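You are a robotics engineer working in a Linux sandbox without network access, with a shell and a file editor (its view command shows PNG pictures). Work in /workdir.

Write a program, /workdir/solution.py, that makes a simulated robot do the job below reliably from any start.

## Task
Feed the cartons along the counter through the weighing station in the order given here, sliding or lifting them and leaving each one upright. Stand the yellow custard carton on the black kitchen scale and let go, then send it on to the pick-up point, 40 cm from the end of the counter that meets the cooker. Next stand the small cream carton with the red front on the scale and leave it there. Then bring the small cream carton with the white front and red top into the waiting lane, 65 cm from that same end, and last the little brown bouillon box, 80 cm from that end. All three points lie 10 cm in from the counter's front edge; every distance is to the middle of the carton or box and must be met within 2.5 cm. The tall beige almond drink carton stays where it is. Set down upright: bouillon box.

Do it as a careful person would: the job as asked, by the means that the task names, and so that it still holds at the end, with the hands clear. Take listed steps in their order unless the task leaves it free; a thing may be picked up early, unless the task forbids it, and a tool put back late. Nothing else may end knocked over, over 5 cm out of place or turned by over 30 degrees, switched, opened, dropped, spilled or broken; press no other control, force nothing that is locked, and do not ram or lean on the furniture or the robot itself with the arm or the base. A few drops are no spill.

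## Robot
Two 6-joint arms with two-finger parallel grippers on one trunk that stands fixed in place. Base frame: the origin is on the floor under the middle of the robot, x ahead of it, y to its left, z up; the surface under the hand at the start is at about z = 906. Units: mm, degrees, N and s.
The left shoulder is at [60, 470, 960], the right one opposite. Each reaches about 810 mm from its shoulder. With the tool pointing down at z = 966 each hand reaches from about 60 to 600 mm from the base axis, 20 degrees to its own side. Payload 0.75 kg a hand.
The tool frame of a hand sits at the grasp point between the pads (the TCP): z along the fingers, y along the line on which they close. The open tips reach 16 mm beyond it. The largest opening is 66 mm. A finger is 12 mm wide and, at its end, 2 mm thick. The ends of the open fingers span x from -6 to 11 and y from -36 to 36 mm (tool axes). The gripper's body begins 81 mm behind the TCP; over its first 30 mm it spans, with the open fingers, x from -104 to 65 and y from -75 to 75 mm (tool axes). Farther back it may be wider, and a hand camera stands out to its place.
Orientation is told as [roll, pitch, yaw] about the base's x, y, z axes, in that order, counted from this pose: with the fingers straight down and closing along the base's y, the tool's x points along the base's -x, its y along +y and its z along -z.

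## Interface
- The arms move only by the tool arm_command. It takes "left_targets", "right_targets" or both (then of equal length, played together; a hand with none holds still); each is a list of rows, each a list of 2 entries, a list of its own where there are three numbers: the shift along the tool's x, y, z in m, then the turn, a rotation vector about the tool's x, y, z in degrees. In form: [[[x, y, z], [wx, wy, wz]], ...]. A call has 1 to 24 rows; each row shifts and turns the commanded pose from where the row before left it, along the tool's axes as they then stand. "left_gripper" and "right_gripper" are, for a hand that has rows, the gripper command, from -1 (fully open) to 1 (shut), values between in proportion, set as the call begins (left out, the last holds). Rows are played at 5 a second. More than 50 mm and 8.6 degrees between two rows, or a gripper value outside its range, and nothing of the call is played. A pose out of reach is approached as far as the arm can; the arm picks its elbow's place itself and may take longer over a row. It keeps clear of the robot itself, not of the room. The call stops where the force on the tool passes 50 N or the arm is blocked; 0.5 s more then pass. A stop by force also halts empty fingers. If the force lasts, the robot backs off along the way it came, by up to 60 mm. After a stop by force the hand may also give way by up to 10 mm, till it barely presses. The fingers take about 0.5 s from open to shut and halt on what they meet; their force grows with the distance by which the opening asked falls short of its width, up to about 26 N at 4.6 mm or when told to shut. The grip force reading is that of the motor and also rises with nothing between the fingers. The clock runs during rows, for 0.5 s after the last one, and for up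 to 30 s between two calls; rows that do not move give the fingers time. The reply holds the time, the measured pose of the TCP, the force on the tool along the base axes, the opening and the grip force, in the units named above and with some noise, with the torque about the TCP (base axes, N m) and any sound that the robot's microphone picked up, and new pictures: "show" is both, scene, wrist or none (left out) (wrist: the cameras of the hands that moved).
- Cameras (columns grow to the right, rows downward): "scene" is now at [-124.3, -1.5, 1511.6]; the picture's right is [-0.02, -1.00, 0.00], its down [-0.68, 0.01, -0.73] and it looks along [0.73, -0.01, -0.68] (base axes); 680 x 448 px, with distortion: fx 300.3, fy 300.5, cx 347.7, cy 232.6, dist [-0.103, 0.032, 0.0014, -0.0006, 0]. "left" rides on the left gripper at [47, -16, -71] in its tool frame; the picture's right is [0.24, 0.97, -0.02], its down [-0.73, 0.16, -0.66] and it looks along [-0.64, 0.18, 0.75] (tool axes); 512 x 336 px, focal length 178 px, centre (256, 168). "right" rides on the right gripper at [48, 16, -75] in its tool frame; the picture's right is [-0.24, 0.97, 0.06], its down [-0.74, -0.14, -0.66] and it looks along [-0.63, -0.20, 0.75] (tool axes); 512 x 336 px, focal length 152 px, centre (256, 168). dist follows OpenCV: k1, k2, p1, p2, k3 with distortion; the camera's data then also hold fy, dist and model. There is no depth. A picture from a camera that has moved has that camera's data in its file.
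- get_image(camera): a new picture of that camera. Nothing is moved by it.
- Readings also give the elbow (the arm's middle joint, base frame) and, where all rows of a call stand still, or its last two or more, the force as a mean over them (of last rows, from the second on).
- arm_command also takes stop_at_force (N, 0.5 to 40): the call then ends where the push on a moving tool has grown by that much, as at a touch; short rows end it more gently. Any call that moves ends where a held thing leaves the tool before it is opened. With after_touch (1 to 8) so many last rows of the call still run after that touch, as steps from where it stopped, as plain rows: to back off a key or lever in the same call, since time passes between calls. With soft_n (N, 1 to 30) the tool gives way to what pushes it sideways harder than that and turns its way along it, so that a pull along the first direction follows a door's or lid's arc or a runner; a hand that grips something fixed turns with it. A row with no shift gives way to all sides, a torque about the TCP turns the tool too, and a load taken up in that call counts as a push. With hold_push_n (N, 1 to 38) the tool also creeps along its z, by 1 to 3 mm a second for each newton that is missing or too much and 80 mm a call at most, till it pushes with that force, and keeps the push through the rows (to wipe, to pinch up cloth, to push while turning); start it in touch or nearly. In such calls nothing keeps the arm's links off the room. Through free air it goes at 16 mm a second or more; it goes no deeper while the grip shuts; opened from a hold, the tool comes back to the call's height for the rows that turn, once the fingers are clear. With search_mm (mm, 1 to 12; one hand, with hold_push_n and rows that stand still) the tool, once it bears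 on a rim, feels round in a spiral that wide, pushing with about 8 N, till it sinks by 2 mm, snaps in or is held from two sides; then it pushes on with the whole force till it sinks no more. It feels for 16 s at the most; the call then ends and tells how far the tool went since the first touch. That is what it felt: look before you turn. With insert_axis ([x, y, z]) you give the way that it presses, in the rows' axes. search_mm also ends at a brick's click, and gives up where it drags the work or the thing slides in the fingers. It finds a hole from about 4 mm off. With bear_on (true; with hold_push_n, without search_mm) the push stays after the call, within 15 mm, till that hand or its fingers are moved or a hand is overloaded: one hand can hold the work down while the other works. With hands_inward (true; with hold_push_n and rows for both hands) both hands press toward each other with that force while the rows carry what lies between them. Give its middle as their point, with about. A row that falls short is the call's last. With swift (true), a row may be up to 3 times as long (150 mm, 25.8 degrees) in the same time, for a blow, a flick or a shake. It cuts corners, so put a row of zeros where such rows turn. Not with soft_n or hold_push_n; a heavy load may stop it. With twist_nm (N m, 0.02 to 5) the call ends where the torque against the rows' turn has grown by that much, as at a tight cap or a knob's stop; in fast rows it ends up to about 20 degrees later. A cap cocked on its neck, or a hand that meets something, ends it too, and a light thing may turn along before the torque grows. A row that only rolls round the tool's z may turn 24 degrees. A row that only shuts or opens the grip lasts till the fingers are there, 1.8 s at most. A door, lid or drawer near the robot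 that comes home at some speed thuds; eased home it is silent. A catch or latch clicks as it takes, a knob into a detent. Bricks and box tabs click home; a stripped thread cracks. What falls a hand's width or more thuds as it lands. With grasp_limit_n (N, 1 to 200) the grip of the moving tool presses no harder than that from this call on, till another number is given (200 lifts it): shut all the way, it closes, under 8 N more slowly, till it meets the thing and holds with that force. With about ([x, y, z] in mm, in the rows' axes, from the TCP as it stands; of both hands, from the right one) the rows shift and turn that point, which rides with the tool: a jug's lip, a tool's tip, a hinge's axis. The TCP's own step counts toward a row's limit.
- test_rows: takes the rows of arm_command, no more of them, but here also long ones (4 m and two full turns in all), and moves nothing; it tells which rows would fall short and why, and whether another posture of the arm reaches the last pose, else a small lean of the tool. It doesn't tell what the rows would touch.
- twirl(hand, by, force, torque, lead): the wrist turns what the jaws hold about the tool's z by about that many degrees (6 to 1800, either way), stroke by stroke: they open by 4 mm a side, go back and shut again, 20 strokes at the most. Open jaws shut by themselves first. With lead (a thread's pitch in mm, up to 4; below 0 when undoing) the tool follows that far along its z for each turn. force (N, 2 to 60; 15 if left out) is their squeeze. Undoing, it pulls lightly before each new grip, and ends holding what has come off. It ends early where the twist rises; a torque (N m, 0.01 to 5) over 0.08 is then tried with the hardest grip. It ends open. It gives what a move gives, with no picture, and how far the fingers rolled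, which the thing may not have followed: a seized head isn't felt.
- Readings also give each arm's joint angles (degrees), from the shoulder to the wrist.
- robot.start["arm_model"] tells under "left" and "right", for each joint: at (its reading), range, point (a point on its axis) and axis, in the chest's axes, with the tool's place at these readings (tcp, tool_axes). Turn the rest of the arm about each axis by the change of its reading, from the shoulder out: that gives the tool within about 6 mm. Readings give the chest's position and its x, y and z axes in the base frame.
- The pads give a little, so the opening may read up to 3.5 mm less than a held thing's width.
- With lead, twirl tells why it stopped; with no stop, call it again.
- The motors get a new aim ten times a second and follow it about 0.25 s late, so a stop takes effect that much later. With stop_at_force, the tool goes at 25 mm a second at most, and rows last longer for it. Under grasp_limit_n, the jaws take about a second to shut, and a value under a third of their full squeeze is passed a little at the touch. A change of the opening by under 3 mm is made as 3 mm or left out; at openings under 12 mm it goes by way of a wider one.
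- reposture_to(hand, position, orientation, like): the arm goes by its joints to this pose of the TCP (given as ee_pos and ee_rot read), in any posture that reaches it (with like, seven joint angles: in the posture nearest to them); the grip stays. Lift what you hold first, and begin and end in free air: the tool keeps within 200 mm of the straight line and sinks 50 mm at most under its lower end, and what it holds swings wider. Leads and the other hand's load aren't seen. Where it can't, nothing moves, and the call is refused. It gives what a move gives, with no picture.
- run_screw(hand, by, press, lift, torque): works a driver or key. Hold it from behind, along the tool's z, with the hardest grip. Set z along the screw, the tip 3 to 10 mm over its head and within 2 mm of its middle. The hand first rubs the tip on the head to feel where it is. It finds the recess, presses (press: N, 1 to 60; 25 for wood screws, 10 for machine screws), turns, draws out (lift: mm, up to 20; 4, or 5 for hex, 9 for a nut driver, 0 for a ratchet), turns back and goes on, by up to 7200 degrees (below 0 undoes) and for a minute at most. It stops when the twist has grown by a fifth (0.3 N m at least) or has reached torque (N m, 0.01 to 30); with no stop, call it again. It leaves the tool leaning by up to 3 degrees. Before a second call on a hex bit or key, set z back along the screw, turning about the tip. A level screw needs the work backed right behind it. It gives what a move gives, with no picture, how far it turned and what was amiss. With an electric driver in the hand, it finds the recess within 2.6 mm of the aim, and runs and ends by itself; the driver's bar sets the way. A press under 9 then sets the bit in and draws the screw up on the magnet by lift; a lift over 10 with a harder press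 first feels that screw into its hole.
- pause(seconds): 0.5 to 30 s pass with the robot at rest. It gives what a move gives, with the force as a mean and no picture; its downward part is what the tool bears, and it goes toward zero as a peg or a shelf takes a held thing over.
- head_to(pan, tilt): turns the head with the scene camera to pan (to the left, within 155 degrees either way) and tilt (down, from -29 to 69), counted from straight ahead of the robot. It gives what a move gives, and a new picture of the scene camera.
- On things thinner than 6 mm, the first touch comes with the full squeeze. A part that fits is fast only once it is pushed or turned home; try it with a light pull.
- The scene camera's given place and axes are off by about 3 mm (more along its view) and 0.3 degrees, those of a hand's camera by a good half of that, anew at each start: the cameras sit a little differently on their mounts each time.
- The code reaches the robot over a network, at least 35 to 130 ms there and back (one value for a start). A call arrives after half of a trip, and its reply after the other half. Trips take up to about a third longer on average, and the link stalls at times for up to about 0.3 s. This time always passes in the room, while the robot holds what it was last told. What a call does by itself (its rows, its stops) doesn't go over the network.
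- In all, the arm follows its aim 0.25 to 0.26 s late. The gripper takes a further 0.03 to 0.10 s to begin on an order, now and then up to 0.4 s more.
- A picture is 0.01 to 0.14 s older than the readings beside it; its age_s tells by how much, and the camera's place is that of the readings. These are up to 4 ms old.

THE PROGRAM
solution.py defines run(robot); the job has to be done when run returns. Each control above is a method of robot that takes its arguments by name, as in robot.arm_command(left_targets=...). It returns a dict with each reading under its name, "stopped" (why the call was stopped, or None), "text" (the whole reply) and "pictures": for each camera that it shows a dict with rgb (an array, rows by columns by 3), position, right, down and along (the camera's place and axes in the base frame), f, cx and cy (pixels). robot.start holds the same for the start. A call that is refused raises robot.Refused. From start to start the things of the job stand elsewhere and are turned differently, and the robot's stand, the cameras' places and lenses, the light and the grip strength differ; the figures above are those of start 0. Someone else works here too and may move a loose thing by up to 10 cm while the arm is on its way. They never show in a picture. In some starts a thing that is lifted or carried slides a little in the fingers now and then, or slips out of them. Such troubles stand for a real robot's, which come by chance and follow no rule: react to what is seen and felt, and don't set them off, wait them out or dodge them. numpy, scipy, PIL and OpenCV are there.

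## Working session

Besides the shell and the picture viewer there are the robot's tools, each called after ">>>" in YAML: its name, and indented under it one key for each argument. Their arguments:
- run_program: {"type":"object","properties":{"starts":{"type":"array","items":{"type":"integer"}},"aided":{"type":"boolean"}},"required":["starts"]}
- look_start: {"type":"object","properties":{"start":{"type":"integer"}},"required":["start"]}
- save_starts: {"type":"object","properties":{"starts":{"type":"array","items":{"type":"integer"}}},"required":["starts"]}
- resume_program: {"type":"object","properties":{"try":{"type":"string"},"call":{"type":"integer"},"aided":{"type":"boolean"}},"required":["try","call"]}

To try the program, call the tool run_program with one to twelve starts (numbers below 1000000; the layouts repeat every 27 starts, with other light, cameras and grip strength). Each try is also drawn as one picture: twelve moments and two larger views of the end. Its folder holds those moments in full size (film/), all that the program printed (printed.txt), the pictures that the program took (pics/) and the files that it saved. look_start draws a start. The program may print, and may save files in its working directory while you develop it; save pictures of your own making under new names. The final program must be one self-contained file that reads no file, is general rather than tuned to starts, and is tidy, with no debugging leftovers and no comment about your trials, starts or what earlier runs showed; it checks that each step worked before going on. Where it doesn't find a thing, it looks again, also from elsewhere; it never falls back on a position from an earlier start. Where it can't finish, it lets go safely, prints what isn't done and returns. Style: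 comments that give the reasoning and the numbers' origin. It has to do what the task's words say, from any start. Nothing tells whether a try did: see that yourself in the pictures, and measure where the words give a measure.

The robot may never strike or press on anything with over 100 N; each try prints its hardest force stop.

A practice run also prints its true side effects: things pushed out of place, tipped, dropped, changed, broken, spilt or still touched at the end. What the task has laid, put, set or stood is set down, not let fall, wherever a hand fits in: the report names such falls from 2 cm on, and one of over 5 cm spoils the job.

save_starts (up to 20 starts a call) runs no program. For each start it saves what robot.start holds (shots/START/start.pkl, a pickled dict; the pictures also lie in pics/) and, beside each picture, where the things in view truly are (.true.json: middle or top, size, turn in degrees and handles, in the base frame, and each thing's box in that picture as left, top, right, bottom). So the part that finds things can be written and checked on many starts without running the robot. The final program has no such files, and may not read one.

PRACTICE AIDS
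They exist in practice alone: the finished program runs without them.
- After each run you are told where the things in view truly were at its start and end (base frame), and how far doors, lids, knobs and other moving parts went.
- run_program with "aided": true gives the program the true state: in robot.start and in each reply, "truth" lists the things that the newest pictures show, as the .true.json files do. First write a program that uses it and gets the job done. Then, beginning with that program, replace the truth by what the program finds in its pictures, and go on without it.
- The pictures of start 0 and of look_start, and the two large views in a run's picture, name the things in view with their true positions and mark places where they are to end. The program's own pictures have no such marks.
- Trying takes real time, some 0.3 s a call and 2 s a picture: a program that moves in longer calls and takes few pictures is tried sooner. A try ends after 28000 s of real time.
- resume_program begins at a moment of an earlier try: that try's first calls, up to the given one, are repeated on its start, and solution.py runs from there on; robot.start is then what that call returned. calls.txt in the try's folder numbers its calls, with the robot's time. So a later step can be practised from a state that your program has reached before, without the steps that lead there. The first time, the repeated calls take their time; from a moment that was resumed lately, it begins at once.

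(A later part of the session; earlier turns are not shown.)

```bash
cd /workdir && cat src/e_job.py
```

```text
# ---------------------------------------------------------------- the job

CREAMS = (RED_CREAM, WHITE_CREAM)
NEEDED = (CUSTARD, *CREAMS, BOUILLON, SCALE)
PAN = "the scale"
# From the task: what goes where, in order; a number is the distance from the cooker's end, 100 mm in from the edge.
STEPS = [(CUSTARD, PAN), (CUSTARD, 400), (RED_CREAM, PAN), (WHITE_CREAM, 650), (BOUILLON, 800)]


class Job:
    """The steps of the task, with what has been seen of the room so far."""

    PARK = 1180.0   # the TCP's height when it is to be out of the way: over every carton and the pot on the cooker
    GENTLE = 6      # N; enough to hold the 80 g box, and too little to dent card
    FOUND = 0.36    # a thing counts as found with this share of its contrast; blur and shade take up to half of it
    THERE = 0.3     # a little less will do where the thing is expected
    # A perfect fit has a strength of about 40. The least that counts is higher for the plain things, which a stain
    # or a shadow may resemble, and lowest for the mere obstacles, which are better assumed than missed.
    LEAST = {BOUILLON: 14, SCALE: 12, CUSTARD: 12, WHITE_CREAM: 11, RED_CREAM: 10, BLENDER: 8, ALMOND: 8}

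    def __init__(self, robot):
        self.robot = robot
        self.left, self.right = self.arms = Arm(robot, "left"), Arm(robot, "right")
        self.calibration = Calibration()
        self.counter = self.planner = self.backdrop = self.move = None
        self.granite = {}   # the counter's colour in the scene camera and in those of the calibrated arms
        self.places = {}    # where each kind of thing was last seen
        self.higher = 0.0   # how much higher than it looks the cap of the carton in turn has been felt to be

    # ------------------------------------------------------------ pictures

    def scene_shot(self, picture=None):
        """The scene camera with a new picture, and what the arms hide of it."""
        picture = picture or self.robot.get_image(camera="scene")["pictures"]["scene"]
        camera = self.calibration.scene_camera(picture)
        return camera, outline(camera, self.left.solids() + self.right.solids())

    def hand_shot(self, arm):
        """The hand's camera with a new picture, and what the gripper hides of it."""
        camera = arm.camera(self.robot.get_image(camera=arm.side)["pictures"][arm.side], arm.q)
        return camera, outline(camera, arm.solids()[-5:-1])

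    def scene_look(self):
        return Look(*self.scene_shot(), self.granite["scene"])

    def hand_look(self, arm):
        return Look(*self.hand_shot(arm), self.granite[arm.side])

    def granite_colour(self, shots):
        """The median colour of the counter's front strip, which is mostly bare."""
        spots = self.counter.point(*np.mgrid[50:1000:5, 20:250:5])
        return np.median(np.vstack([camera.sample(camera.picture["rgb"], spots)[camera.sample(1 - hidden, spots) > 0]
                                    for camera, hidden in shots]), 0)

    # ------------------------------------------------------------ finding things

    def others(self, but):
        """The packs that may hide a part of this thing."""
        return [kind.solid(place) for kind, place in self.places.items() if kind not in (but, SCALE, BLENDER)]

    def standing(self, kind, place):
        """The place, with the foot on whatever lies under it."""
        z = self.counter.corner[2] if kind is SCALE else self.planner.ground(place[:3])
        return np.r_[place[:2], z, place[3]]

    def fits(self, looks, kind, guesses):
        """The guesses, refined in all looks: those that are free spots of the counter, the strongest first."""
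        good = []
        for guess in guesses:
            place, strength, share = refine(looks, kind, self.standing(kind, guess), self.others(kind))
            u, v = self.counter.measure(place)
            taken = any(np.linalg.norm((place - there)[:2]) < kind.half.min() + other.half.min() - 12
                        for other, there in self.places.items() if SCALE not in (kind, other) and other is not kind)
            # The red carton has no outline against the blender, and the pale one hardly any against the wall.
            faint = kind is RED_CREAM or (kind is ALMOND and v > 350)
            seen = share > (0.2 if faint else self.FOUND) and strength > self.LEAST[kind]
            if seen and 30 < u < Counter.LENGTH + 60 and 0 < v < Counter.DEPTH and not taken:
                good.append((strength, self.standing(kind, place)))
        return sorted(good, key=lambda fit: -fit[0])

    def search(self, looks):
        """Seeks every thing whose place isn't known, all over the counter."""
        def guesses(kind):
            found = []
            for look in looks:
                # Neighbouring seeds are about 8 degrees apart, as seen from the head or from a hand.
                spacing = 120 if look.camera.position[2] > self.PARK + 200 else 55
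                grid = np.mgrid[130:Counter.LENGTH + 60:spacing, 40:Counter.DEPTH - 30:spacing]
                found += candidates(look, kind, self.counter.point(*grid).reshape(-1, 3), spacing, 4)
            return found

        for kind in (SCALE, CUSTARD, *CREAMS, BOUILLON, BLENDER, ALMOND):
            if kind in self.places:
                continue
            if kind in CREAMS and not any(cream in self.places for cream in CREAMS):
                # The two look much alike from the side, so each is tried at every spot and the best pair is taken.
                spots = [place + [0, 0, 0, yaw] for cream in CREAMS for place in guesses(cream) for yaw in (0, 90)]
                reds, whites = (self.fits(looks, cream, spots) for cream in CREAMS)
                pairs = [(red[0] + white[0], red[1], white[1]) for red in reds for white in whites
                         if np.linalg.norm((red[1] - white[1])[:2]) > 45]
                if pairs:
                    self.places.update(zip(CREAMS, max(pairs, key=lambda pair: pair[0])[1:]))
            elif kind is not WHITE_CREAM or RED_CREAM in self.places:
                for _, place in self.fits(looks, kind, guesses(kind))[:1]:
                    self.places[kind] = place

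    def recheck(self, looks, kinds=NEEDED):
        """Measures anew the things that the looks show, and forgets those that are no longer where they were."""
        for kind in [kind for kind in kinds if kind in self.places]:
            place = self.places[kind]
            showing = [look for look in looks if in_view(look, kind, place, self.others(kind))]
            if showing:
                fits = self.fits(showing, kind, [place] + candidates(showing[0], kind, [place[:3]], 50, 3))
                strength, share = agreement(windows_on(showing, kind, place, self.others(kind)), place)
                if fits and strength < 0.8 * fits[0][0]:   # a lesser gain is noise: 10 mm off, a fit loses a quarter
                    self.places[kind] = fits[0][1]
                elif not fits and share < self.THERE:
                    del self.places[kind]

    def missing(self):
        return [kind for kind in NEEDED if kind not in self.places]

    def find_missing(self, looks=()):
        """Seeks lost things in the looks at hand, then with the arms out of the way, then from the right hand."""
        if self.missing() and looks:
            self.search(looks)
        if self.missing():
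            for arm in self.arms:
                self.park(arm)
            looks = [self.scene_look()]
            self.recheck(looks)
            self.search(looks)
        for u in (850, 600, 1000, 400):   # along the front edge, 10 cm higher than the caps, looking in
            pose = np.r_[self.counter.point(u, -60) + 240 * UP, self.counter.yaw + 90, 15]
            if self.missing() and self.right.strain(pose) < 4:
                self.travel(self.right, pose)
                self.search([self.scene_look(), self.hand_look(self.right)])
        if self.missing():
            raise Trouble("not found standing: " + ", ".join(kind.name for kind in self.missing()))

    # ------------------------------------------------------------ getting ready

    def prepare(self):
        """Finds the counter, calibrates the scene camera and the right arm, and finds the things."""
        for arm in self.arms:
            self.park(arm)
        for pan in (0, -35, 30, -65):   # the robot may stand askew to the counter
            shot = self.scene_shot(self.robot.head_to(pan=pan, tilt=45)["pictures"]["scene"])
            self.counter = find_counter(*shot, self.calibration.level)
            if self.counter:
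                break
        else:
            raise Trouble("the counter's front edge and end were not found")
        # Half way between both ends of the counter, the head has all of it in one picture.
        pan = bearing(self.counter.point(np.array([0, Counter.LENGTH - 20]), 100) - shot[0].position).mean()
        camera, hidden = self.backdrop = self.scene_shot(self.robot.head_to(pan=pan, tilt=45)["pictures"]["scene"])
        self.counter = find_counter(camera, hidden, self.calibration.level) or self.counter
        self.planner = Planner(self.counter, self.places)
        self.granite["scene"] = self.granite_colour([self.backdrop])
        self.search([Look(camera, hidden, self.granite["scene"])])
        looks = self.calibrate(self.right)
        # With the camera's error known, the counter and the things are measured once more.
        camera = self.calibration.scene_camera(camera.picture)
        self.counter = find_counter(camera, hidden, self.calibration.level) or find_counter(
            self.calibration.scene_camera(shot[0].picture), shot[1], self.calibration.level)
        if not self.counter:
            raise Trouble("the counter's front edge and end were lost")
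        self.planner = Planner(self.counter, self.places)
        obstacles = {kind: place for kind, place in self.places.items() if kind not in NEEDED}
        self.places.clear()
        self.search([Look(camera, hidden, self.granite["scene"])] + looks)
        self.places.update({**obstacles, **self.places})
        self.find_missing([self.scene_look()])

    def calibrate(self, arm):
        """Shows the hand's camera the bare front of the counter, and gives the looks that face the things.
        The poses are well above the caps and differ in every joint, so that five of them tell the joints' offsets
        apart. The last three stand in for any that are blocked or show too little granite."""
        ahead = bearing(self.counter.point(515 - 165 * arm.outward, 250) - arm.shoulder)   # a third along, own side
        inward, shots = -arm.outward, []
        scene, scene_clear = self.backdrop[0].picture, 1 - self.backdrop[1].astype(np.float32)
        for radius, swing, height, twist, tilt in (
                (395, 0, 240, 0, -5), (455, 20, 200, -40, 5), (465, 25, 200, 0, 50), (400, 15, 200, 55, 10),
                (250, -10, 210, 15, 30), (330, 25, 230, -15, 15), (420, 35, 210, 20, 0), (300, 5, 200, 35, 0)):
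            pose = arm.polar(radius, ahead + inward * swing, self.calibration.level + height, inward * twist, tilt)
            if len(shots) < 5 and self.planner.cost(arm, pose[None]) < 3:
                self.travel(arm, pose)
                camera, hidden = self.hand_shot(arm)
                if self.calibration.add(arm, camera.picture, scene, scene_clear):
                    self.calibration.fit(arm, with_scene=arm is self.right)
                    shots.append((camera.picture, arm.q.copy(), hidden))
        if len(shots) < 3:
            raise Trouble(f"the {arm.side} arm could not be calibrated on the counter")
        shots = [(arm.camera(picture, q), hidden) for picture, q, hidden in shots]
        self.granite[arm.side] = self.granite_colour(shots)
        return [Look(*shot, self.granite[arm.side]) for shot in shots
                if abs(wrap(bearing(shot[0].axes[:, 2]) - self.counter.yaw - 90)) < 45]

    # ------------------------------------------------------------ moving the empty hands

    def drawn_in(self, arm, pose):
        """A pose close to the shoulder and high up, on the bearing of the given one."""
        return arm.polar(200, bearing(pose[:3] - arm.hand * tool_axes(pose)[:, 2] - arm.shoulder), self.PARK)

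    def park(self, arm):
        """Folds the arm out to its own side, where it hides nothing of the counter."""
        goal = arm.polar(200, 45 if arm is self.left else -90, self.PARK)
        if np.linalg.norm(arm.pose()[:3] - goal[:3]) > 50:
            self.go_through(arm, [self.drawn_in(arm, arm.pose()), goal])

    def go_through(self, arm, stops):
        stops = [arm.pose()] + stops
        arm.follow(np.vstack([arm.arc(a, b) for a, b in zip(stops, stops[1:])]))

    def travel(self, arm, goal):
        """Takes the hand to a pose over the counter: directly if that way is clear, else drawn in."""
        self.park(self.left if arm is self.right else self.right)
        now = arm.pose()
        ways = [[goal], [self.drawn_in(arm, goal), goal], [self.drawn_in(arm, now), self.drawn_in(arm, goal), goal]]

        def cost(way):
            poses = np.vstack([arm.arc(a, b) for a, b in zip([now] + way, way)])
            stray = self.counter.measure(now)[0] > Counter.LENGTH - 20   # past the far end stands the microwave
            return self.planner.cost(arm, poses) + len(way) + 20 * (stray and len(way) == 1)

        self.go_through(arm, min(ways, key=cost))

    # ------------------------------------------------------------ moving a thing

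    def goal(self, where, arm=None):
        """The goal's point. An arm at a stretch aims up to 14 mm short of the middle of the 140 mm pan."""
        if where is not PAN:
            return self.counter.point(where, 100)
        pan = on_scale(self.places[SCALE], 0, 18)   # the display takes up the front
        if arm is None:
            return pan
        return arm.nearer(pan, np.clip(arm.reach(pan) - 670, 0, 14))

    def miss(self, kind, where):
        """How far from its goal the thing was last seen."""
        return np.linalg.norm((self.places[kind][:3] - self.goal(where))[:2])

    def deliver(self, kind, where):
        """Moves a thing until it is seen standing at its goal. Half of the 25 mm that are allowed is kept for the
        cameras' error, less after three carries. Within 22 mm of the pan's middle a carton is wholly on it."""
        carries, self.higher = 0, 0.0
        for _ in range(14):   # room for a hand-over and several mishaps
            self.find_missing()
            if self.miss(kind, where) < (22 if where is PAN else 12 if carries < 3 else 20):
                return
            fees = {arm: 0 if arm.side in self.granite else 1.5 for arm in self.arms}   # calibrating takes time
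            move = self.move = self.planner.plan(fees, kind, lambda arm: self.goal(where, arm), relay=carries < 4)
            try:
                if move.arm.side not in self.granite:
                    self.calibrate(move.arm)
                planned = dict(self.places)
                far = self.look_over(move)
                if not self.stand_as(planned):
                    continue
                if self.pick(move, far) and self.still_clear(kind, planned):
                    carries += 1
                    self.carry(move)
            except Stop as stop:
                print(f"The {move.arm.side} arm stopped while moving the {kind.name}: {stop}")
            self.let_go(move)
        raise Trouble(f"the {kind.name} did not get to its place")

    def look_over(self, move):
        """Brings the hand near the thing, sees where everything stands by now, and gives the hand's look."""
        arm, kind = move.arm, move.kind
        self.travel(arm, move.pose(self.places[kind], FAR))
        arm.settle(move.pose(self.places[kind], FAR), 25, 25)
        far, scene = self.hand_look(arm), self.scene_look()
        self.recheck([scene, far], [other for other in NEEDED if other is not kind])
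        self.recheck([far], [kind])
        if self.missing():
            self.search([scene, far])
        return far

    def stand_as(self, planned):
        """Whether everything is within the 15 mm of its planned place that a move has to spare."""
        return all(kind in self.places and np.linalg.norm((self.places[kind] - planned[kind])[:2]) < 15
                   for kind in NEEDED)

    def still_clear(self, held, planned):
        """A last look before the lift, in case someone has moved the scale or a neighbour meanwhile."""
        self.recheck([self.scene_look()], [kind for kind in NEEDED if kind is not held])
        return self.stand_as(planned)

    def pick(self, move, far):
        """Goes in for the grip, with a last look on the way; tells whether the thing is held."""
        arm, kind, place = move.arm, move.kind, self.places[move.kind]
        arm.line(move.pose(place, NEAR), 20)
        near, others = self.hand_look(arm), self.others(kind)
        seen = max((refine([near, far], kind, guess, others, free_height=kind.capped)
                    for guess in [place] + candidates(near, kind, [place[:3]], 30, 2)), key=lambda fit: fit[1])[0]
        # If the thing is gone, or farther off than the way in allows for, the move is planned anew.
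        share = agreement(windows_on([near], kind, seen, others), seen)[1]
        if share < self.THERE or np.linalg.norm((seen - place)[:3]) > 12:
            return False
        self.places[kind] = self.standing(kind, seen)
        seen[2] += self.higher
        arm.line(move.pose(seen, 0.05), 12)
        # The pads are 12 mm wide and a cap is 11 mm high, so little may be missed.
        if not arm.settle(move.pose(seen, 0), 2.5, 1.5 if kind.capped else 4, tries=8):
            return False
        arm.grip(1, self.GENTLE)
        if kind.capped and arm.holds():   # only the hard cap may get the full squeeze
            arm.grip(1)
        elif kind.capped and arm.gap >= 30:   # the fingers have met the carton's top, 2 mm under their aim
            self.higher = min(self.higher + 2, 6)
        return arm.holds()

    def carry(self, move):
        """Lifts the thing just clear, takes it along its route and sets it down. If the arm gets stuck on the way,
        the thing may hang over the scale's edge: it is then stood on flat ground nearby, for a new move."""
        arm, kind, start, grip = move.arm, move.kind, self.places[move.kind], move.arm.pose()

        def holding(foot, azimuth):   # as high over the foot as the hand was at the grip
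            return approach(kind, foot + (foot_under(kind, grip) - start[:3]) * UP, azimuth, grip[4])

        def under_hand():
            now = arm.pose()
            return self.standing(kind, np.r_[foot_under(kind, now), start[3] + now[3] - grip[3]])

        def play(move, place, azimuth):
            feet, azimuths = self.planner.route(move, place)
            azimuths += wrap(azimuth - azimuths[0])
            self.take_along(arm, kind, arm.paced(np.array([holding(*step) for step in zip(feet, azimuths)])))
            down = holding(move.goal - UP, azimuths[-1])   # 1 mm lower than the ground, so that the thing stands
            arm.line(arm.eased(down), 6)
            arm.settle(down, 8, 3.5, tries=3)   # loosely, so as not to drag or press what already stands

        arm.load = kind.weight
        try:
            if move.slide:   # slowly and pulling up, so that the thing doesn't tip
                sag = arm.sag
                arm.line(holding(arm.nearer(start[:3], move.slide) + 3 * UP, grip[3]), 2.5)
                arm.sag = sag   # what is measured while the ground bears a part of the load doesn't hold in the air
            play(move, start, grip[3])
        except Stop:
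            if not arm.holds():
                raise
            print(f"The {arm.side} arm got stuck with the {kind.name} and sets it down on the way.")
            arm.strength *= 0.97   # later lifts are made 2 cm nearer to the shoulder
            play(self.planner.refuge(arm, kind, under_hand()), under_hand(), arm.pose()[3])
        finally:
            self.places[kind] = under_hand()

    def take_along(self, arm, kind, poses, again=True):
        """Raises the load to the first pose and follows the rest. Far out, the joints' friction alone can read as
        50 N and stop the arm, so after one stop it goes on from where it has got to."""
        try:
            arm.line(arm.eased(poses[0]), 6)
            arm.settle(poses[0], 5, 3.5)    # before the carry the height matters most
            for leg in self.planner.legs(kind, poses[1:]):
                arm.follow(leg)
            arm.settle(poses[-1], 3.5, 9)   # and before setting down, the place
        except Stop:
            if not (again and arm.holds()):
                raise
            reached = np.linalg.norm((poses[:-1] - arm.pose())[:, :2], axis=1).argmin()
            self.take_along(arm, kind, poses[reached:], again=False)

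    def let_go(self, move):
        """Opens the hand, draws it back, and looks where the thing stands. After a stop on the way, the thing
        is first lowered to the ground right where it is."""
        arm, kind, now = move.arm, move.kind, move.arm.pose()
        foot = self.standing(kind, np.r_[foot_under(kind, now), 0])
        with suppress(Stop):
            if arm.load and arm.holds() and foot_under(kind, now)[2] > foot[2] + 6:
                arm.line(arm.eased(approach(kind, foot, now[3], now[4])), 6)
                arm.settle(approach(kind, foot, now[3], now[4]), 8, 3.5, tries=3)
            elif arm.gap < 19:   # the thing has slipped out, and opening fingers must not meet its top
                arm.line(now + [0, 0, 20, 0, 0], 10)
        with suppress(Stop):
            arm.grip(-1)
        if np.linalg.norm((foot - self.places[kind])[:2]) < 60:   # the thing may be between the fingers
            with suppress(Stop):
                arm.line(approach(kind, self.places[kind], now[3], now[4], FAR), 20)
        if arm.side in self.granite:
            look = self.hand_look(arm)
            if foot[2] > self.counter.corner[2]:   # on the scale, which may have been moved meanwhile
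                self.recheck([self.scene_look(), look], [SCALE])
            self.recheck([look], [kind])
            self.find_missing([look])

    def review(self):
        """With the hands clear, sees whether every thing is still in its place, and puts back what isn't.
        The head's view is coarser than the hand's, so it is allowed some mm more than `deliver` allows."""
        for _ in range(3):
            for arm in self.arms:
                self.park(arm)
            look = self.scene_look()
            self.recheck([look])
            self.find_missing([look])
            astray = [step for step in STEPS[1:] if self.miss(*step) > (28 if step[1] is PAN else 20)]
            if not astray:
                return
            for step in astray:
                self.deliver(*step)
        raise Trouble("no longer in its place: " + ", ".join(kind.name for kind, _ in astray))

    def give_up(self):
        """Sets down what is still held and takes the hands out of the way."""
        with suppress(Trouble, self.robot.Refused):
            if self.move and self.move.arm.gap < 60:
                self.let_go(self.move)
        for arm in self.arms:
            with suppress(Trouble, self.robot.Refused):
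                self.park(arm)


def run(robot):
    job, done = Job(robot), 0
    try:
        job.prepare()
        for step in STEPS:
            job.deliver(*step)
            done += 1
        job.review()
    except Exception as trouble:   # whatever went wrong, the hand must not be left holding something
        print(f"Stopped: {trouble}.")
        for kind, where in STEPS[done:]:
            print(f"Not done: {kind.name} to {where if where is PAN else f'the point {where} mm from the cooker'}.")
        job.give_up()
```

```bash
cd /workdir && cat src/d_plan.py && cat src/y_tilt.py src/z_dev.py && cat tmp/tl.sh tmp/us.py tmp/ed.py
```

```text
# ---------------------------------------------------------------- planning

FAR, NEAR = 1.0, 0.36   # the two stops on the way in from which the hand looks; 0 is the grip itself


def approach(kind, foot, azimuth, tilt, away=0.0):
    """The hand's pose for gripping a thing that stands at foot, or on the way there. Cartons are taken by the
    cap, which is round and narrow whichever way they are turned, and hang upright from it. The finger's lowest
    corner (16 mm beyond the TCP, 8 mm off its axis) goes to the cap's foot, or half way down the box. The way in
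    starts 12 cm off, from where the hand's camera has the thing in view and the fingers are clear of its top."""
    sin, cos = np.sin(np.radians(tilt)), np.cos(np.radians(tilt))
    depth, back, up, lean = (CAP_FOOT - 1.5, 100, 60, 12) if kind.capped else (kind.height / 2, 30, 115, 0)
    tcp = foot[:3] - (4 * sin + back * away) * heading(azimuth) + (depth + 16 * cos + 8 * sin + up * away) * UP
    return np.r_[tcp, azimuth, tilt - lean * away]


def foot_under(kind, pose):
    """Where the foot of a thing is that the hand holds in this pose."""
    return pose[:3] - approach(kind, np.zeros(3), pose[3], pose[4])[:3]


def hand_points(arm, gap):
    """Points on fingers, rail, body, wrist and camera, in the tool's frame, from the robot's description."""
    fingers = [block(xs, (-gap / 2 - thick, gap / 2 + thick), (z,))
               for xs, thick, z in (((-3, 8), 2, 16), ((-15, 19), 12, -13), ((-27, 30), 26, -42))]
    return np.vstack(fingers + [block((-32, 32), np.linspace(-78, 78, 7), (-75, -112)),
                                block((-106, -70, 65), (-30, 0, 30), (-81, -112)),
                                block((-45, 45), (-40, 40), (-150, -200)), arm.mount[0] + block(*[(-13, 13)] * 3)])


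def distance_beside(points, place, half, radius=0.0):
    """The level distance of points from a rectangle whose corners are rounded by radius; below 0 inside."""
    beyond = np.abs((points - place[:3]) @ turn(UP * np.radians(place[3]))[:, :2]) - half + radius
    return np.linalg.norm(np.maximum(beyond, 0), axis=-1) + np.minimum(beyond.max(-1), 0) - radius


def on_scale(scale, right, back):
    """A point on the top of the scale that has this place, counted from its middle."""
    return scale[:3] + right * heading(scale[3]) + back * heading(scale[3] + 90) + SCALE.height * UP


class Move:
    """One grip, carry and release. The thing is slid towards the shoulder by `slide`, and then carried by way of
    `via`, with its foot `lift` over the ground."""

    def __init__(self, arm, kind, goal, tilt, azimuths, slide, via, lift):
        self.arm, self.kind, self.goal, self.tilt = arm, kind, goal, tilt
        self.azimuths, self.slide, self.via, self.lift = azimuths, slide, via, lift

    def pose(self, place, away):
        """The pose on the way to the grip. The hand lines up with the box as it was seen last."""
        lined_up = 0 if self.kind.capped else wrap(2 * (place[3] - self.azimuths[0])) / 2
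        return approach(self.kind, place, self.azimuths[0] + lined_up, self.tilt, away)


class Planner:
    """Chooses moves that are easy for the arm and keep the hand and its load off the other things.
    All costs are weighed against the length of the carry: 250 mm of it cost 1."""

    LOW = 14.0     # a load is carried low, clearing the ground by little more than the centimetre that the arm may sag
    HIGH = 160.0   # only where there is no way round does it go over the caps of the other cartons

    def __init__(self, counter, places):
        self.counter, self.places = counter, places

    def ground(self, points, margin=0.0):
        """The height of what lies under the points: the counter or the scale, widened by a margin and a slope."""
        beside = distance_beside(points, self.places[SCALE], SCALE.half) if SCALE in self.places else np.inf
        return self.counter.corner[2] + SCALE.height * ramp(beside, 1.5 * margin + 1e-6, margin)

    def crowding(self, points, but=None):
        """A cost that rises as the points (last but one axis) come near any thing; 1 at 12 mm, 9 at a touch."""
        room = np.full(points.shape[:-2], np.inf)
        for kind, place in self.places.items():
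            if kind is but or kind is SCALE:
                continue
            if kind is BLENDER:   # round; its dial and, higher up, its handle may stand out to any side
                parts = [(100, 100, 0, 150), (75, 75, 150, 380), (120, 120, 215, 345)]
            elif kind.capped:
                parts = [(kind.half + 2, 0, 0, CAP_FOOT - 2), (14, 14, 0, CAP_TOP)]
            else:   # the almond drink has a spout that its painting leaves out
                parts = [(kind.half + 2, 0, 0, kind.height + (15 if kind is ALMOND else 0))]
            for half, radius, low, high in parts:
                above = np.abs(points[..., 2] - place[2] - (low + high) / 2) - (high - low) / 2
                room = np.minimum(room, np.maximum(distance_beside(points, place, half, radius), above).min(-1))
        return (np.maximum(18 - room, 0) / 6) ** 2

    def cost(self, arm, poses, gap=66, but=None):
        """The cost of the worst of these poses (last but one axis)."""
        points = poses[..., None, :3] + hand_points(arm, gap) @ np.swapaxes(tool_axes(poses), -1, -2)
        return arm.strain(poses).max(-1) + self.crowding(points, but).max(-1)

    def slide(self, arm, kind, start, azimuth, tilt):
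        """How far a thing is slid before the lift: until the shoulder has 25 mm to spare, or flat ground ends."""
        slide, needed = 0, 25 - arm.spare(approach(kind, start, azimuth, tilt), kind.weight)
        while slide + 2.5 < needed and self.hazard(kind, arm.nearer(start, slide + 5)[None, :3])[0] < 0.5:
            slide += 5
        return slide

    def route(self, move, start):
        """The carried thing's foot and the hand's azimuth along a carry, every 15 mm or so."""
        corners = np.array([move.arm.nearer(start[:3], move.slide), move.via, move.goal])
        marks = np.r_[0, np.cumsum(np.linalg.norm(np.diff(corners[:, :2], axis=0), axis=1) + 1e-6)]
        swing = wrap(move.azimuths[1] - move.azimuths[0])
        share = np.linspace(0, 1, int(max(marks[-1] / 15, abs(swing) / 4)) + 3)
        feet = np.stack([np.interp(share * marks[-1], marks, corners[:, k]) for k in range(3)], -1)
        # The thing is up at the scale's height one step before any of its corners gets there.
        feet[:, 2] = self.ground(feet, np.linalg.norm(move.kind.half) + 15) + move.lift
        return feet, move.azimuths[0] + swing * share

    def hazard(self, kind, feet):
        """1 where the thing hangs half over the scale's edge or over its tare button, 0 over flat ground.
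        The button is 24 mm wide and lies right of the display."""
        scale, radius = self.places[SCALE], np.linalg.norm(kind.half)
        beside = distance_beside(feet, scale, SCALE.half)
        from_button = np.linalg.norm((feet - on_scale(scale, 55, -86))[:, :2], axis=1) - 12
        return ramp(beside, -10, 5) * ramp(beside, radius, radius - 15) + ramp(from_button, radius + 8, radius - 7)

    def legs(self, kind, poses):
        """Cuts a carry into calls of about 8 rows, so that the sag is measured every 12 cm. The arm halts after
        each call, so a cut over the scale's edge is put before it; the edge is then crossed at a fresh height."""
        flat = np.flatnonzero(self.hazard(kind, poses[:, :3]) < 0.1) + 1
        even = np.linspace(0, len(poses), 2 + (len(poses) - 1) // 8)[1:-1]
        return np.split(poses, sorted({flat[flat <= cut].max(initial=0) for cut in even} - {0}))

    def carry_cost(self, move, start):
        """What the carry costs the hand and the load. Hazardous stretches count five times."""
        feet, azimuths = self.route(move, start)
        slid = np.linspace(start[:3], move.arm.nearer(start[:3], move.slide), 3)
        feet, azimuths = np.vstack([slid, feet]), np.r_[[azimuths[0]] * 3, azimuths]
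        grip = approach(move.kind, np.zeros(3), 0, move.tilt)
        poses = np.c_[feet + grip[0] * heading(azimuths) + grip[2] * UP, azimuths, np.full(len(feet), move.tilt)]
        rim = block(*[np.linspace(-half, half, 4) for half in move.kind.half], (2,))
        yaws = start[3] + azimuths - azimuths[0]
        load = feet[:, None] + rim[:, :1] * heading(yaws)[:, None] + rim[:, 1:2] * heading(yaws + 90)[:, None] + 2 * UP
        crowding = self.crowding(load, move.kind)
        # A neighbour that stands close at the start is no fault of the route, unless the route goes nearer still.
        crowding = np.where(crowding > min(crowding[0] + 0.3, 8), crowding, 0).max()
        length = np.linalg.norm(np.diff(feet[:, :2], axis=0), axis=1).sum()
        length *= 1 + 4 * self.hazard(move.kind, feet[3:]).mean()
        # A slid carton may hang askew, and its low corner would catch on the way up the scale.
        sliding = move.slide / (4 if move.goal[2] > start[2] + SCALE.height / 2 else 50)
        # Drawing the load in costs up to 1 for every 3 mm, the nearer the shoulder is to stalling.
        spare = move.arm.spare(poses[3:], move.kind.weight)
        hauling = np.maximum(np.diff(spare), 0) @ ramp((spare[1:] + spare[:-1]) / 2, 50, 0) ** 2 / 3
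        return (self.cost(move.arm, poses, 27, move.kind) + crowding + length / 250 + (move.lift - self.LOW) / 25
                + abs(azimuths[-1] - azimuths[0]) / 150 + sliding + hauling)

    def single(self, arm, kind, start, goal, limit):
        """The cheapest move of one arm and its cost, if that is under the limit."""
        best, ends = (limit, None), []
        # First the ways to hold the hand at both ends. Tilted by about 40 degrees, the pads lie along the cap and
        # the camera sees the carton's face; more tilt gives more reach. The low box is best taken from above.
        for tilt in (35, 42, 50, 55, 60, 65, 70, 25) if kind.capped else (10, 0, 20, 35, 50):
            options = []
            for foot in (start, goal):
                azimuths = bearing(foot[:3] - arm.shoulder) + np.arange(-75, 76, 7.5)
                if not kind.capped:   # the box is taken across its thickness, and may be turned a little
                    azimuths = start[3] + np.add.outer([0, 180], [0] if foot is start else [0, -25, 25]).ravel()
                costs = self.cost(arm, np.array([[approach(kind, foot, azimuth, tilt, away)
                                                  for away in (0, 0.15, NEAR, 0.65, FAR)] for azimuth in azimuths]),
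                                  but=kind)
                options.append([(costs[k], azimuths[k]) for k in np.argsort(costs)[:7:2 if kind.capped else 1]])
            awkward = ((tilt - 40) / 30) ** 2 if kind.capped else tilt / 100
            ends += [((a[0] + b[0]) / 2 + awkward, tilt, (a[1], b[1])) for a in options[0] for b in options[1]
                     if abs(wrap(b[1] - a[1])) < 100]
        # Then, for the best of them, the straight route and detours of one or two cartons' widths over the counter.
        vias = [goal] + [point + reach * heading(self.counter.yaw + angle) for point, reach in (
            (start[:3], 70), (start[:3], 140), ((start[:3] + goal) / 2, 90)) for angle in range(0, 360, 45)]
        vias = [via for via in vias if 50 < self.counter.measure(via)[1] < 520]
        for base, tilt, azimuths in sorted(ends)[:25]:
            slide = self.slide(arm, kind, start, azimuths[0], tilt) if base < best[0] else 0
            for via, lift in [(via, self.LOW) for via in vias] + [(goal, self.HIGH)]:
                if base + (np.linalg.norm(via - start[:3]) + np.linalg.norm(goal - via)) / 250 < best[0] - 0.4:
                    move = Move(arm, kind, goal, tilt, azimuths, slide, via, lift)
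                    cost = base + self.carry_cost(move, start)
                    if cost < best[0]:
                        best = cost, move
        return best

    def refuge(self, arm, kind, place):
        """The cheapest way to flat ground for a load that the arm can't draw in: a swing about the shoulder, which
        takes no strength. It widens a little, so that its straight pieces lead nowhere inward."""
        def swung(angle):
            point = arm.shoulder + (arm.reach(place) + abs(angle)) * heading(bearing(place[:3] - arm.shoulder) + angle)
            return np.r_[point[:2], self.ground(point)]

        def cost(move):
            # A thing stands safely clear of the scale's edge and button, and 5 cm in from the counter's edge.
            ring = move.goal + 12 * heading(np.arange(0, 360, 45))
            safe = self.hazard(kind, ring).max() < 0.1 and self.counter.measure(move.goal).min() > 50
            return not safe, self.carry_cost(move, place)

        azimuth, tilt = arm.pose()[3:]
        return min((Move(arm, kind, swung(angle), tilt, (azimuth, azimuth + angle), 0, swung(angle / 2), self.LOW)
                    for angle in sorted(range(-20, 21), key=abs)), key=cost)

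    def plan(self, arms, kind, goal_for, relay):
        """The next move towards the goal. Where no arm reaches both ends with ease, the thing is first stood on
        a free spot of the counter, to be gripped anew or taken over by the other arm. `arms` maps each arm to
        the cost of calling on it."""
        start, best = self.places[kind], (30.0, None)   # a move that costs more would run into something
        for arm, fee in arms.items():
            cost, move = self.single(arm, kind, start, goal_for(arm), best[0] - fee)
            if move:
                best = cost + fee, move
        again = 3.5   # what a second grip is worth in the costs above
        # The spots lie in front of the scale, where both arms reach, and leave the pick-up point free.
        spots = self.counter.point(*np.mgrid[485:700:65, 110:260:65]).reshape(-1, 3) if relay else []
        for spot in spots:
            ring = spot + 55 * heading(np.arange(0, 360, 30)) + 2 * UP
            if best[0] < again + 3 or self.crowding(ring, kind) > 0 or self.ground(ring).max() > spot[2] + 1:
                continue
            for second, second_fee in arms.items():
                rest = self.single(second, kind, np.r_[spot, start[3]], goal_for(second), best[0] - again - second_fee)
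                for arm, fee in arms.items() if rest[1] else ():
                    extra = rest[0] + again + max(fee, second_fee)
                    cost, move = self.single(arm, kind, start, spot, best[0] - extra)
                    if move:
                        best = cost + extra, move
        if best[1] is None:
            raise Trouble(f"no clear way was found to move the {kind.name}")
        return best[1]


# ---- development only: true tilt of the load after each call
_send0 = Arm.send
def _send1(s, aims, **o):
    r = _send0(s, aims, **o)
    if s.load > 3:
        T = s.robot.get_image(camera=s.side).get('truth', []); p = s.pose()
        c = min((t for t in T if 'carton' in t['name']), key=lambda t: np.linalg.norm(np.array(t['centre']) - p[:3]), default=None)
        if c: open('tilt.txt', 'a').write(f"{r['time']} {s.side[0]} {c['name'][:3]} r{s.reach(p):.0f} tilt {c.get('tilt')} foot {c.get('foot_top_z', [0])[0]:.0f} c {c['centre']} gap {s.gap} pan {[t['top'] for t in T if 'scale pan' in t['name']]}\n")
    return r
Arm.send = _send1


# ---- development only
import pickle as _pk, time as _tm, traceback as _tb
class _Spy:
    def __init__(s, robot):
        s._r = robot; s.start = robot.start; s.Refused = robot.Refused; s.log = []; s.truth = robot.start.get('truth'); s._add('start', {}, robot.start); s.n = 0
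    def _add(s, name, kw, r):
        r = dict(r); r.pop('text', None)
        if 'truth' in r: s.truth = r['truth']
        r['pictures'] = {k: {a: b for a, b in p.items() if a != 'rgb'} for k, p in r.get('pictures', {}).items()}
        s.log.append((name, {k: v for k, v in kw.items() if 'targets' not in k}, r))
    def note(s, tag, data): s.log.append(('note', tag, data))
    def __getattr__(s, name):
        def call(**kw):
            r = getattr(s._r, name)(**kw); s.n += 1; s._add(name, kw, r); return r
        return call
_run = run
def run(robot):
    np.set_printoptions(precision=1, suppress=True, linewidth=200)
    spy = _Spy(robot); T = []; J = []
    def say(*a): T.append(f'{spy.n:3d} ' + ' '.join(str(x) for x in a))
    def wrap_(cls, name, after, before=None):
        f = getattr(cls, name)
        def g(s, *a, **k):
            b = before(s, *a, **k) if before else None
            try: r = f(s, *a, **k)
            except Exception as e: say('EXC in', name, repr(e)[:150]); raise
            after(s, r, b, *a, **k); return r
        setattr(cls, name, g)
    uv = lambda j, p: np.r_[j.counter.measure(p), p[2] - j.counter.corner[2], p[3:]].round().astype(int)
    show = lambda j: ' '.join(f'{k.name[:3]}{uv(j, p)}' for k, p in j.places.items())
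    wrap_(Job, '__init__', lambda s, r, b, *a: J.append(s))
    wrap_(Arm, 'send', lambda s, r, b, aims, **o: spy.note('send', dict(side=s.side, aims=np.array(aims), q0=b[0], aim0=b[1], q=s.q.copy(), sense=s.sense.copy(), gap=s.gap, load=s.load, off=s.offsets.copy(), force=r[s.side + '_wrist_force'], o=o)), lambda s, *a, **k: (s.q.copy(), s.aim.copy()))
    wrap_(Arm, 'settle', lambda s, r, b, g, *w, **k: say('   settle', b[0], *(('->', (s.pose() - g)[:3], spy.n - b[1]) if spy.n > b[1] else ())), lambda s, g, *w, **k: ((s.pose() - g)[:3], spy.n))
    wrap_(Arm, 'follow', lambda s, r, b, p: spy.note('follow', dict(want=np.array(p[-1]), got=s.pose(), load=s.load, n=spy.n)))
    wrap_(Job, 'search', lambda s, r, b, l: say('search', len(l), show(s), f'{_tm.process_time() - b:.0f}s'), lambda *a: _tm.process_time())
    wrap_(Job, 'recheck', lambda s, r, b, l, *a: say('  recheck', *[f"{k.name[:3]}{(s.places[k] - p)[[0, 1, 3]].round().astype(int) if k in s.places else ' LOST'}" for k, p in b.items() if s.places.get(k) is not p]), lambda s, *a: dict(s.places))
    wrap_(Job, 'calibrate', lambda s, r, b, a: say('calib', a.side, sum(v[0] is a for v in s.calibration.views), 'level', round(s.calibration.level, 1), a.offsets, a.mount_error, s.calibration.scene_error))
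    wrap_(Planner, 'plan', lambda s, m, b, *a, **k: say('PLAN', m.kind.name[:5], m.arm.side, 'tilt', m.tilt, 'az', np.round(m.azimuths), 'via', uv(J[0], m.via)[:2], 'goal', uv(J[0], m.goal), 'lift', m.lift, f'{_tm.process_time() - b:.0f}s'), lambda *a, **k: _tm.process_time())
    wrap_(Job, 'pick', lambda s, r, b, m, f: (say(' pick', r, 'gap', m.arm.gap, *max(near, key=lambda x: x[0], default=())), near.clear()))
    wrap_(Job, 'deliver', lambda s, r, b, k, w: say('DELIVERED', k.name[:5], w, round(s.miss(k, w), 1)))
    wrap_(Job, 'review', lambda s, r, b: say('REVIEW', [round(float(s.miss(*x)), 1) for x in STEPS[1:]], show(s), 'corner', s.counter.corner, round(s.counter.yaw, 2)))
    wrap_(Look, '__init__', lambda s, r, b, c, h, g: spy.note('look', dict(pos=c.position, axes=c.axes, given=c.picture['position'], mask=np.packbits(h), granite=g, n=spy.n, places={k.name: p for k, p in J[0].places.items()}, counter=(J[0].counter.corner, J[0].counter.yaw))))
    _refine = refine; near = []
    def ref(looks, kind, place, others=(), free_height=False):
        r = _refine(looks, kind, place, others, free_height)
        if free_height: near.append((round(r[1]), round(r[2], 2), r[0] - J[0].places[kind]))
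        return r
    globals()['refine'] = ref
    try: _run(spy)
    except Exception: print(_tb.format_exc()[-900:])
    finally:
        _pk.dump(spy.log, open('log.pkl', 'wb')); open('trace.txt', 'w').write('\n'.join(T) + '\n')
for d in $(ls -d /workdir/runs/* | tail -$1); do echo == $d; awk '$3=="cus" || $6>4 {if($1-t>12)printf "\n%s %s %s:",$1,$2,$3; t=$1; printf " %s/%s/%s°",$4,$8,$6}' $d/tilt.txt; echo; done
# stdin lines: start  cus(x y) pan(x y) top(x y yaw) red(x y) white(x y) box(x y)
import sys,numpy as np
H=lambda d:np.array([np.cos(np.radians(d)),np.sin(np.radians(d))])
for l in sys.stdin:
    v=np.array(l.split(),float)
    if not len(v): continue
    g=lambda u:v[5:7]+(u-543)*H(v[7])-208*H(v[7]+90)
    uv=lambda p,q:np.round([(p-q)@H(v[7]),(p-q)@H(v[7]+90)]).astype(int).tolist()
    print(int(v[0]),'cus',uv(v[1:3],g(400)),'red',uv(v[8:10],v[3:5]),'whi',uv(v[10:12],g(650)),'bou',uv(v[12:14],g(800)))
def sub(f,a,b):
    f='/workdir/src/'+f;s=open(f).read(); assert s.count(a)==1,(f,a,s.count(a)); open(f,'w').write(s.replace(a,b))
```

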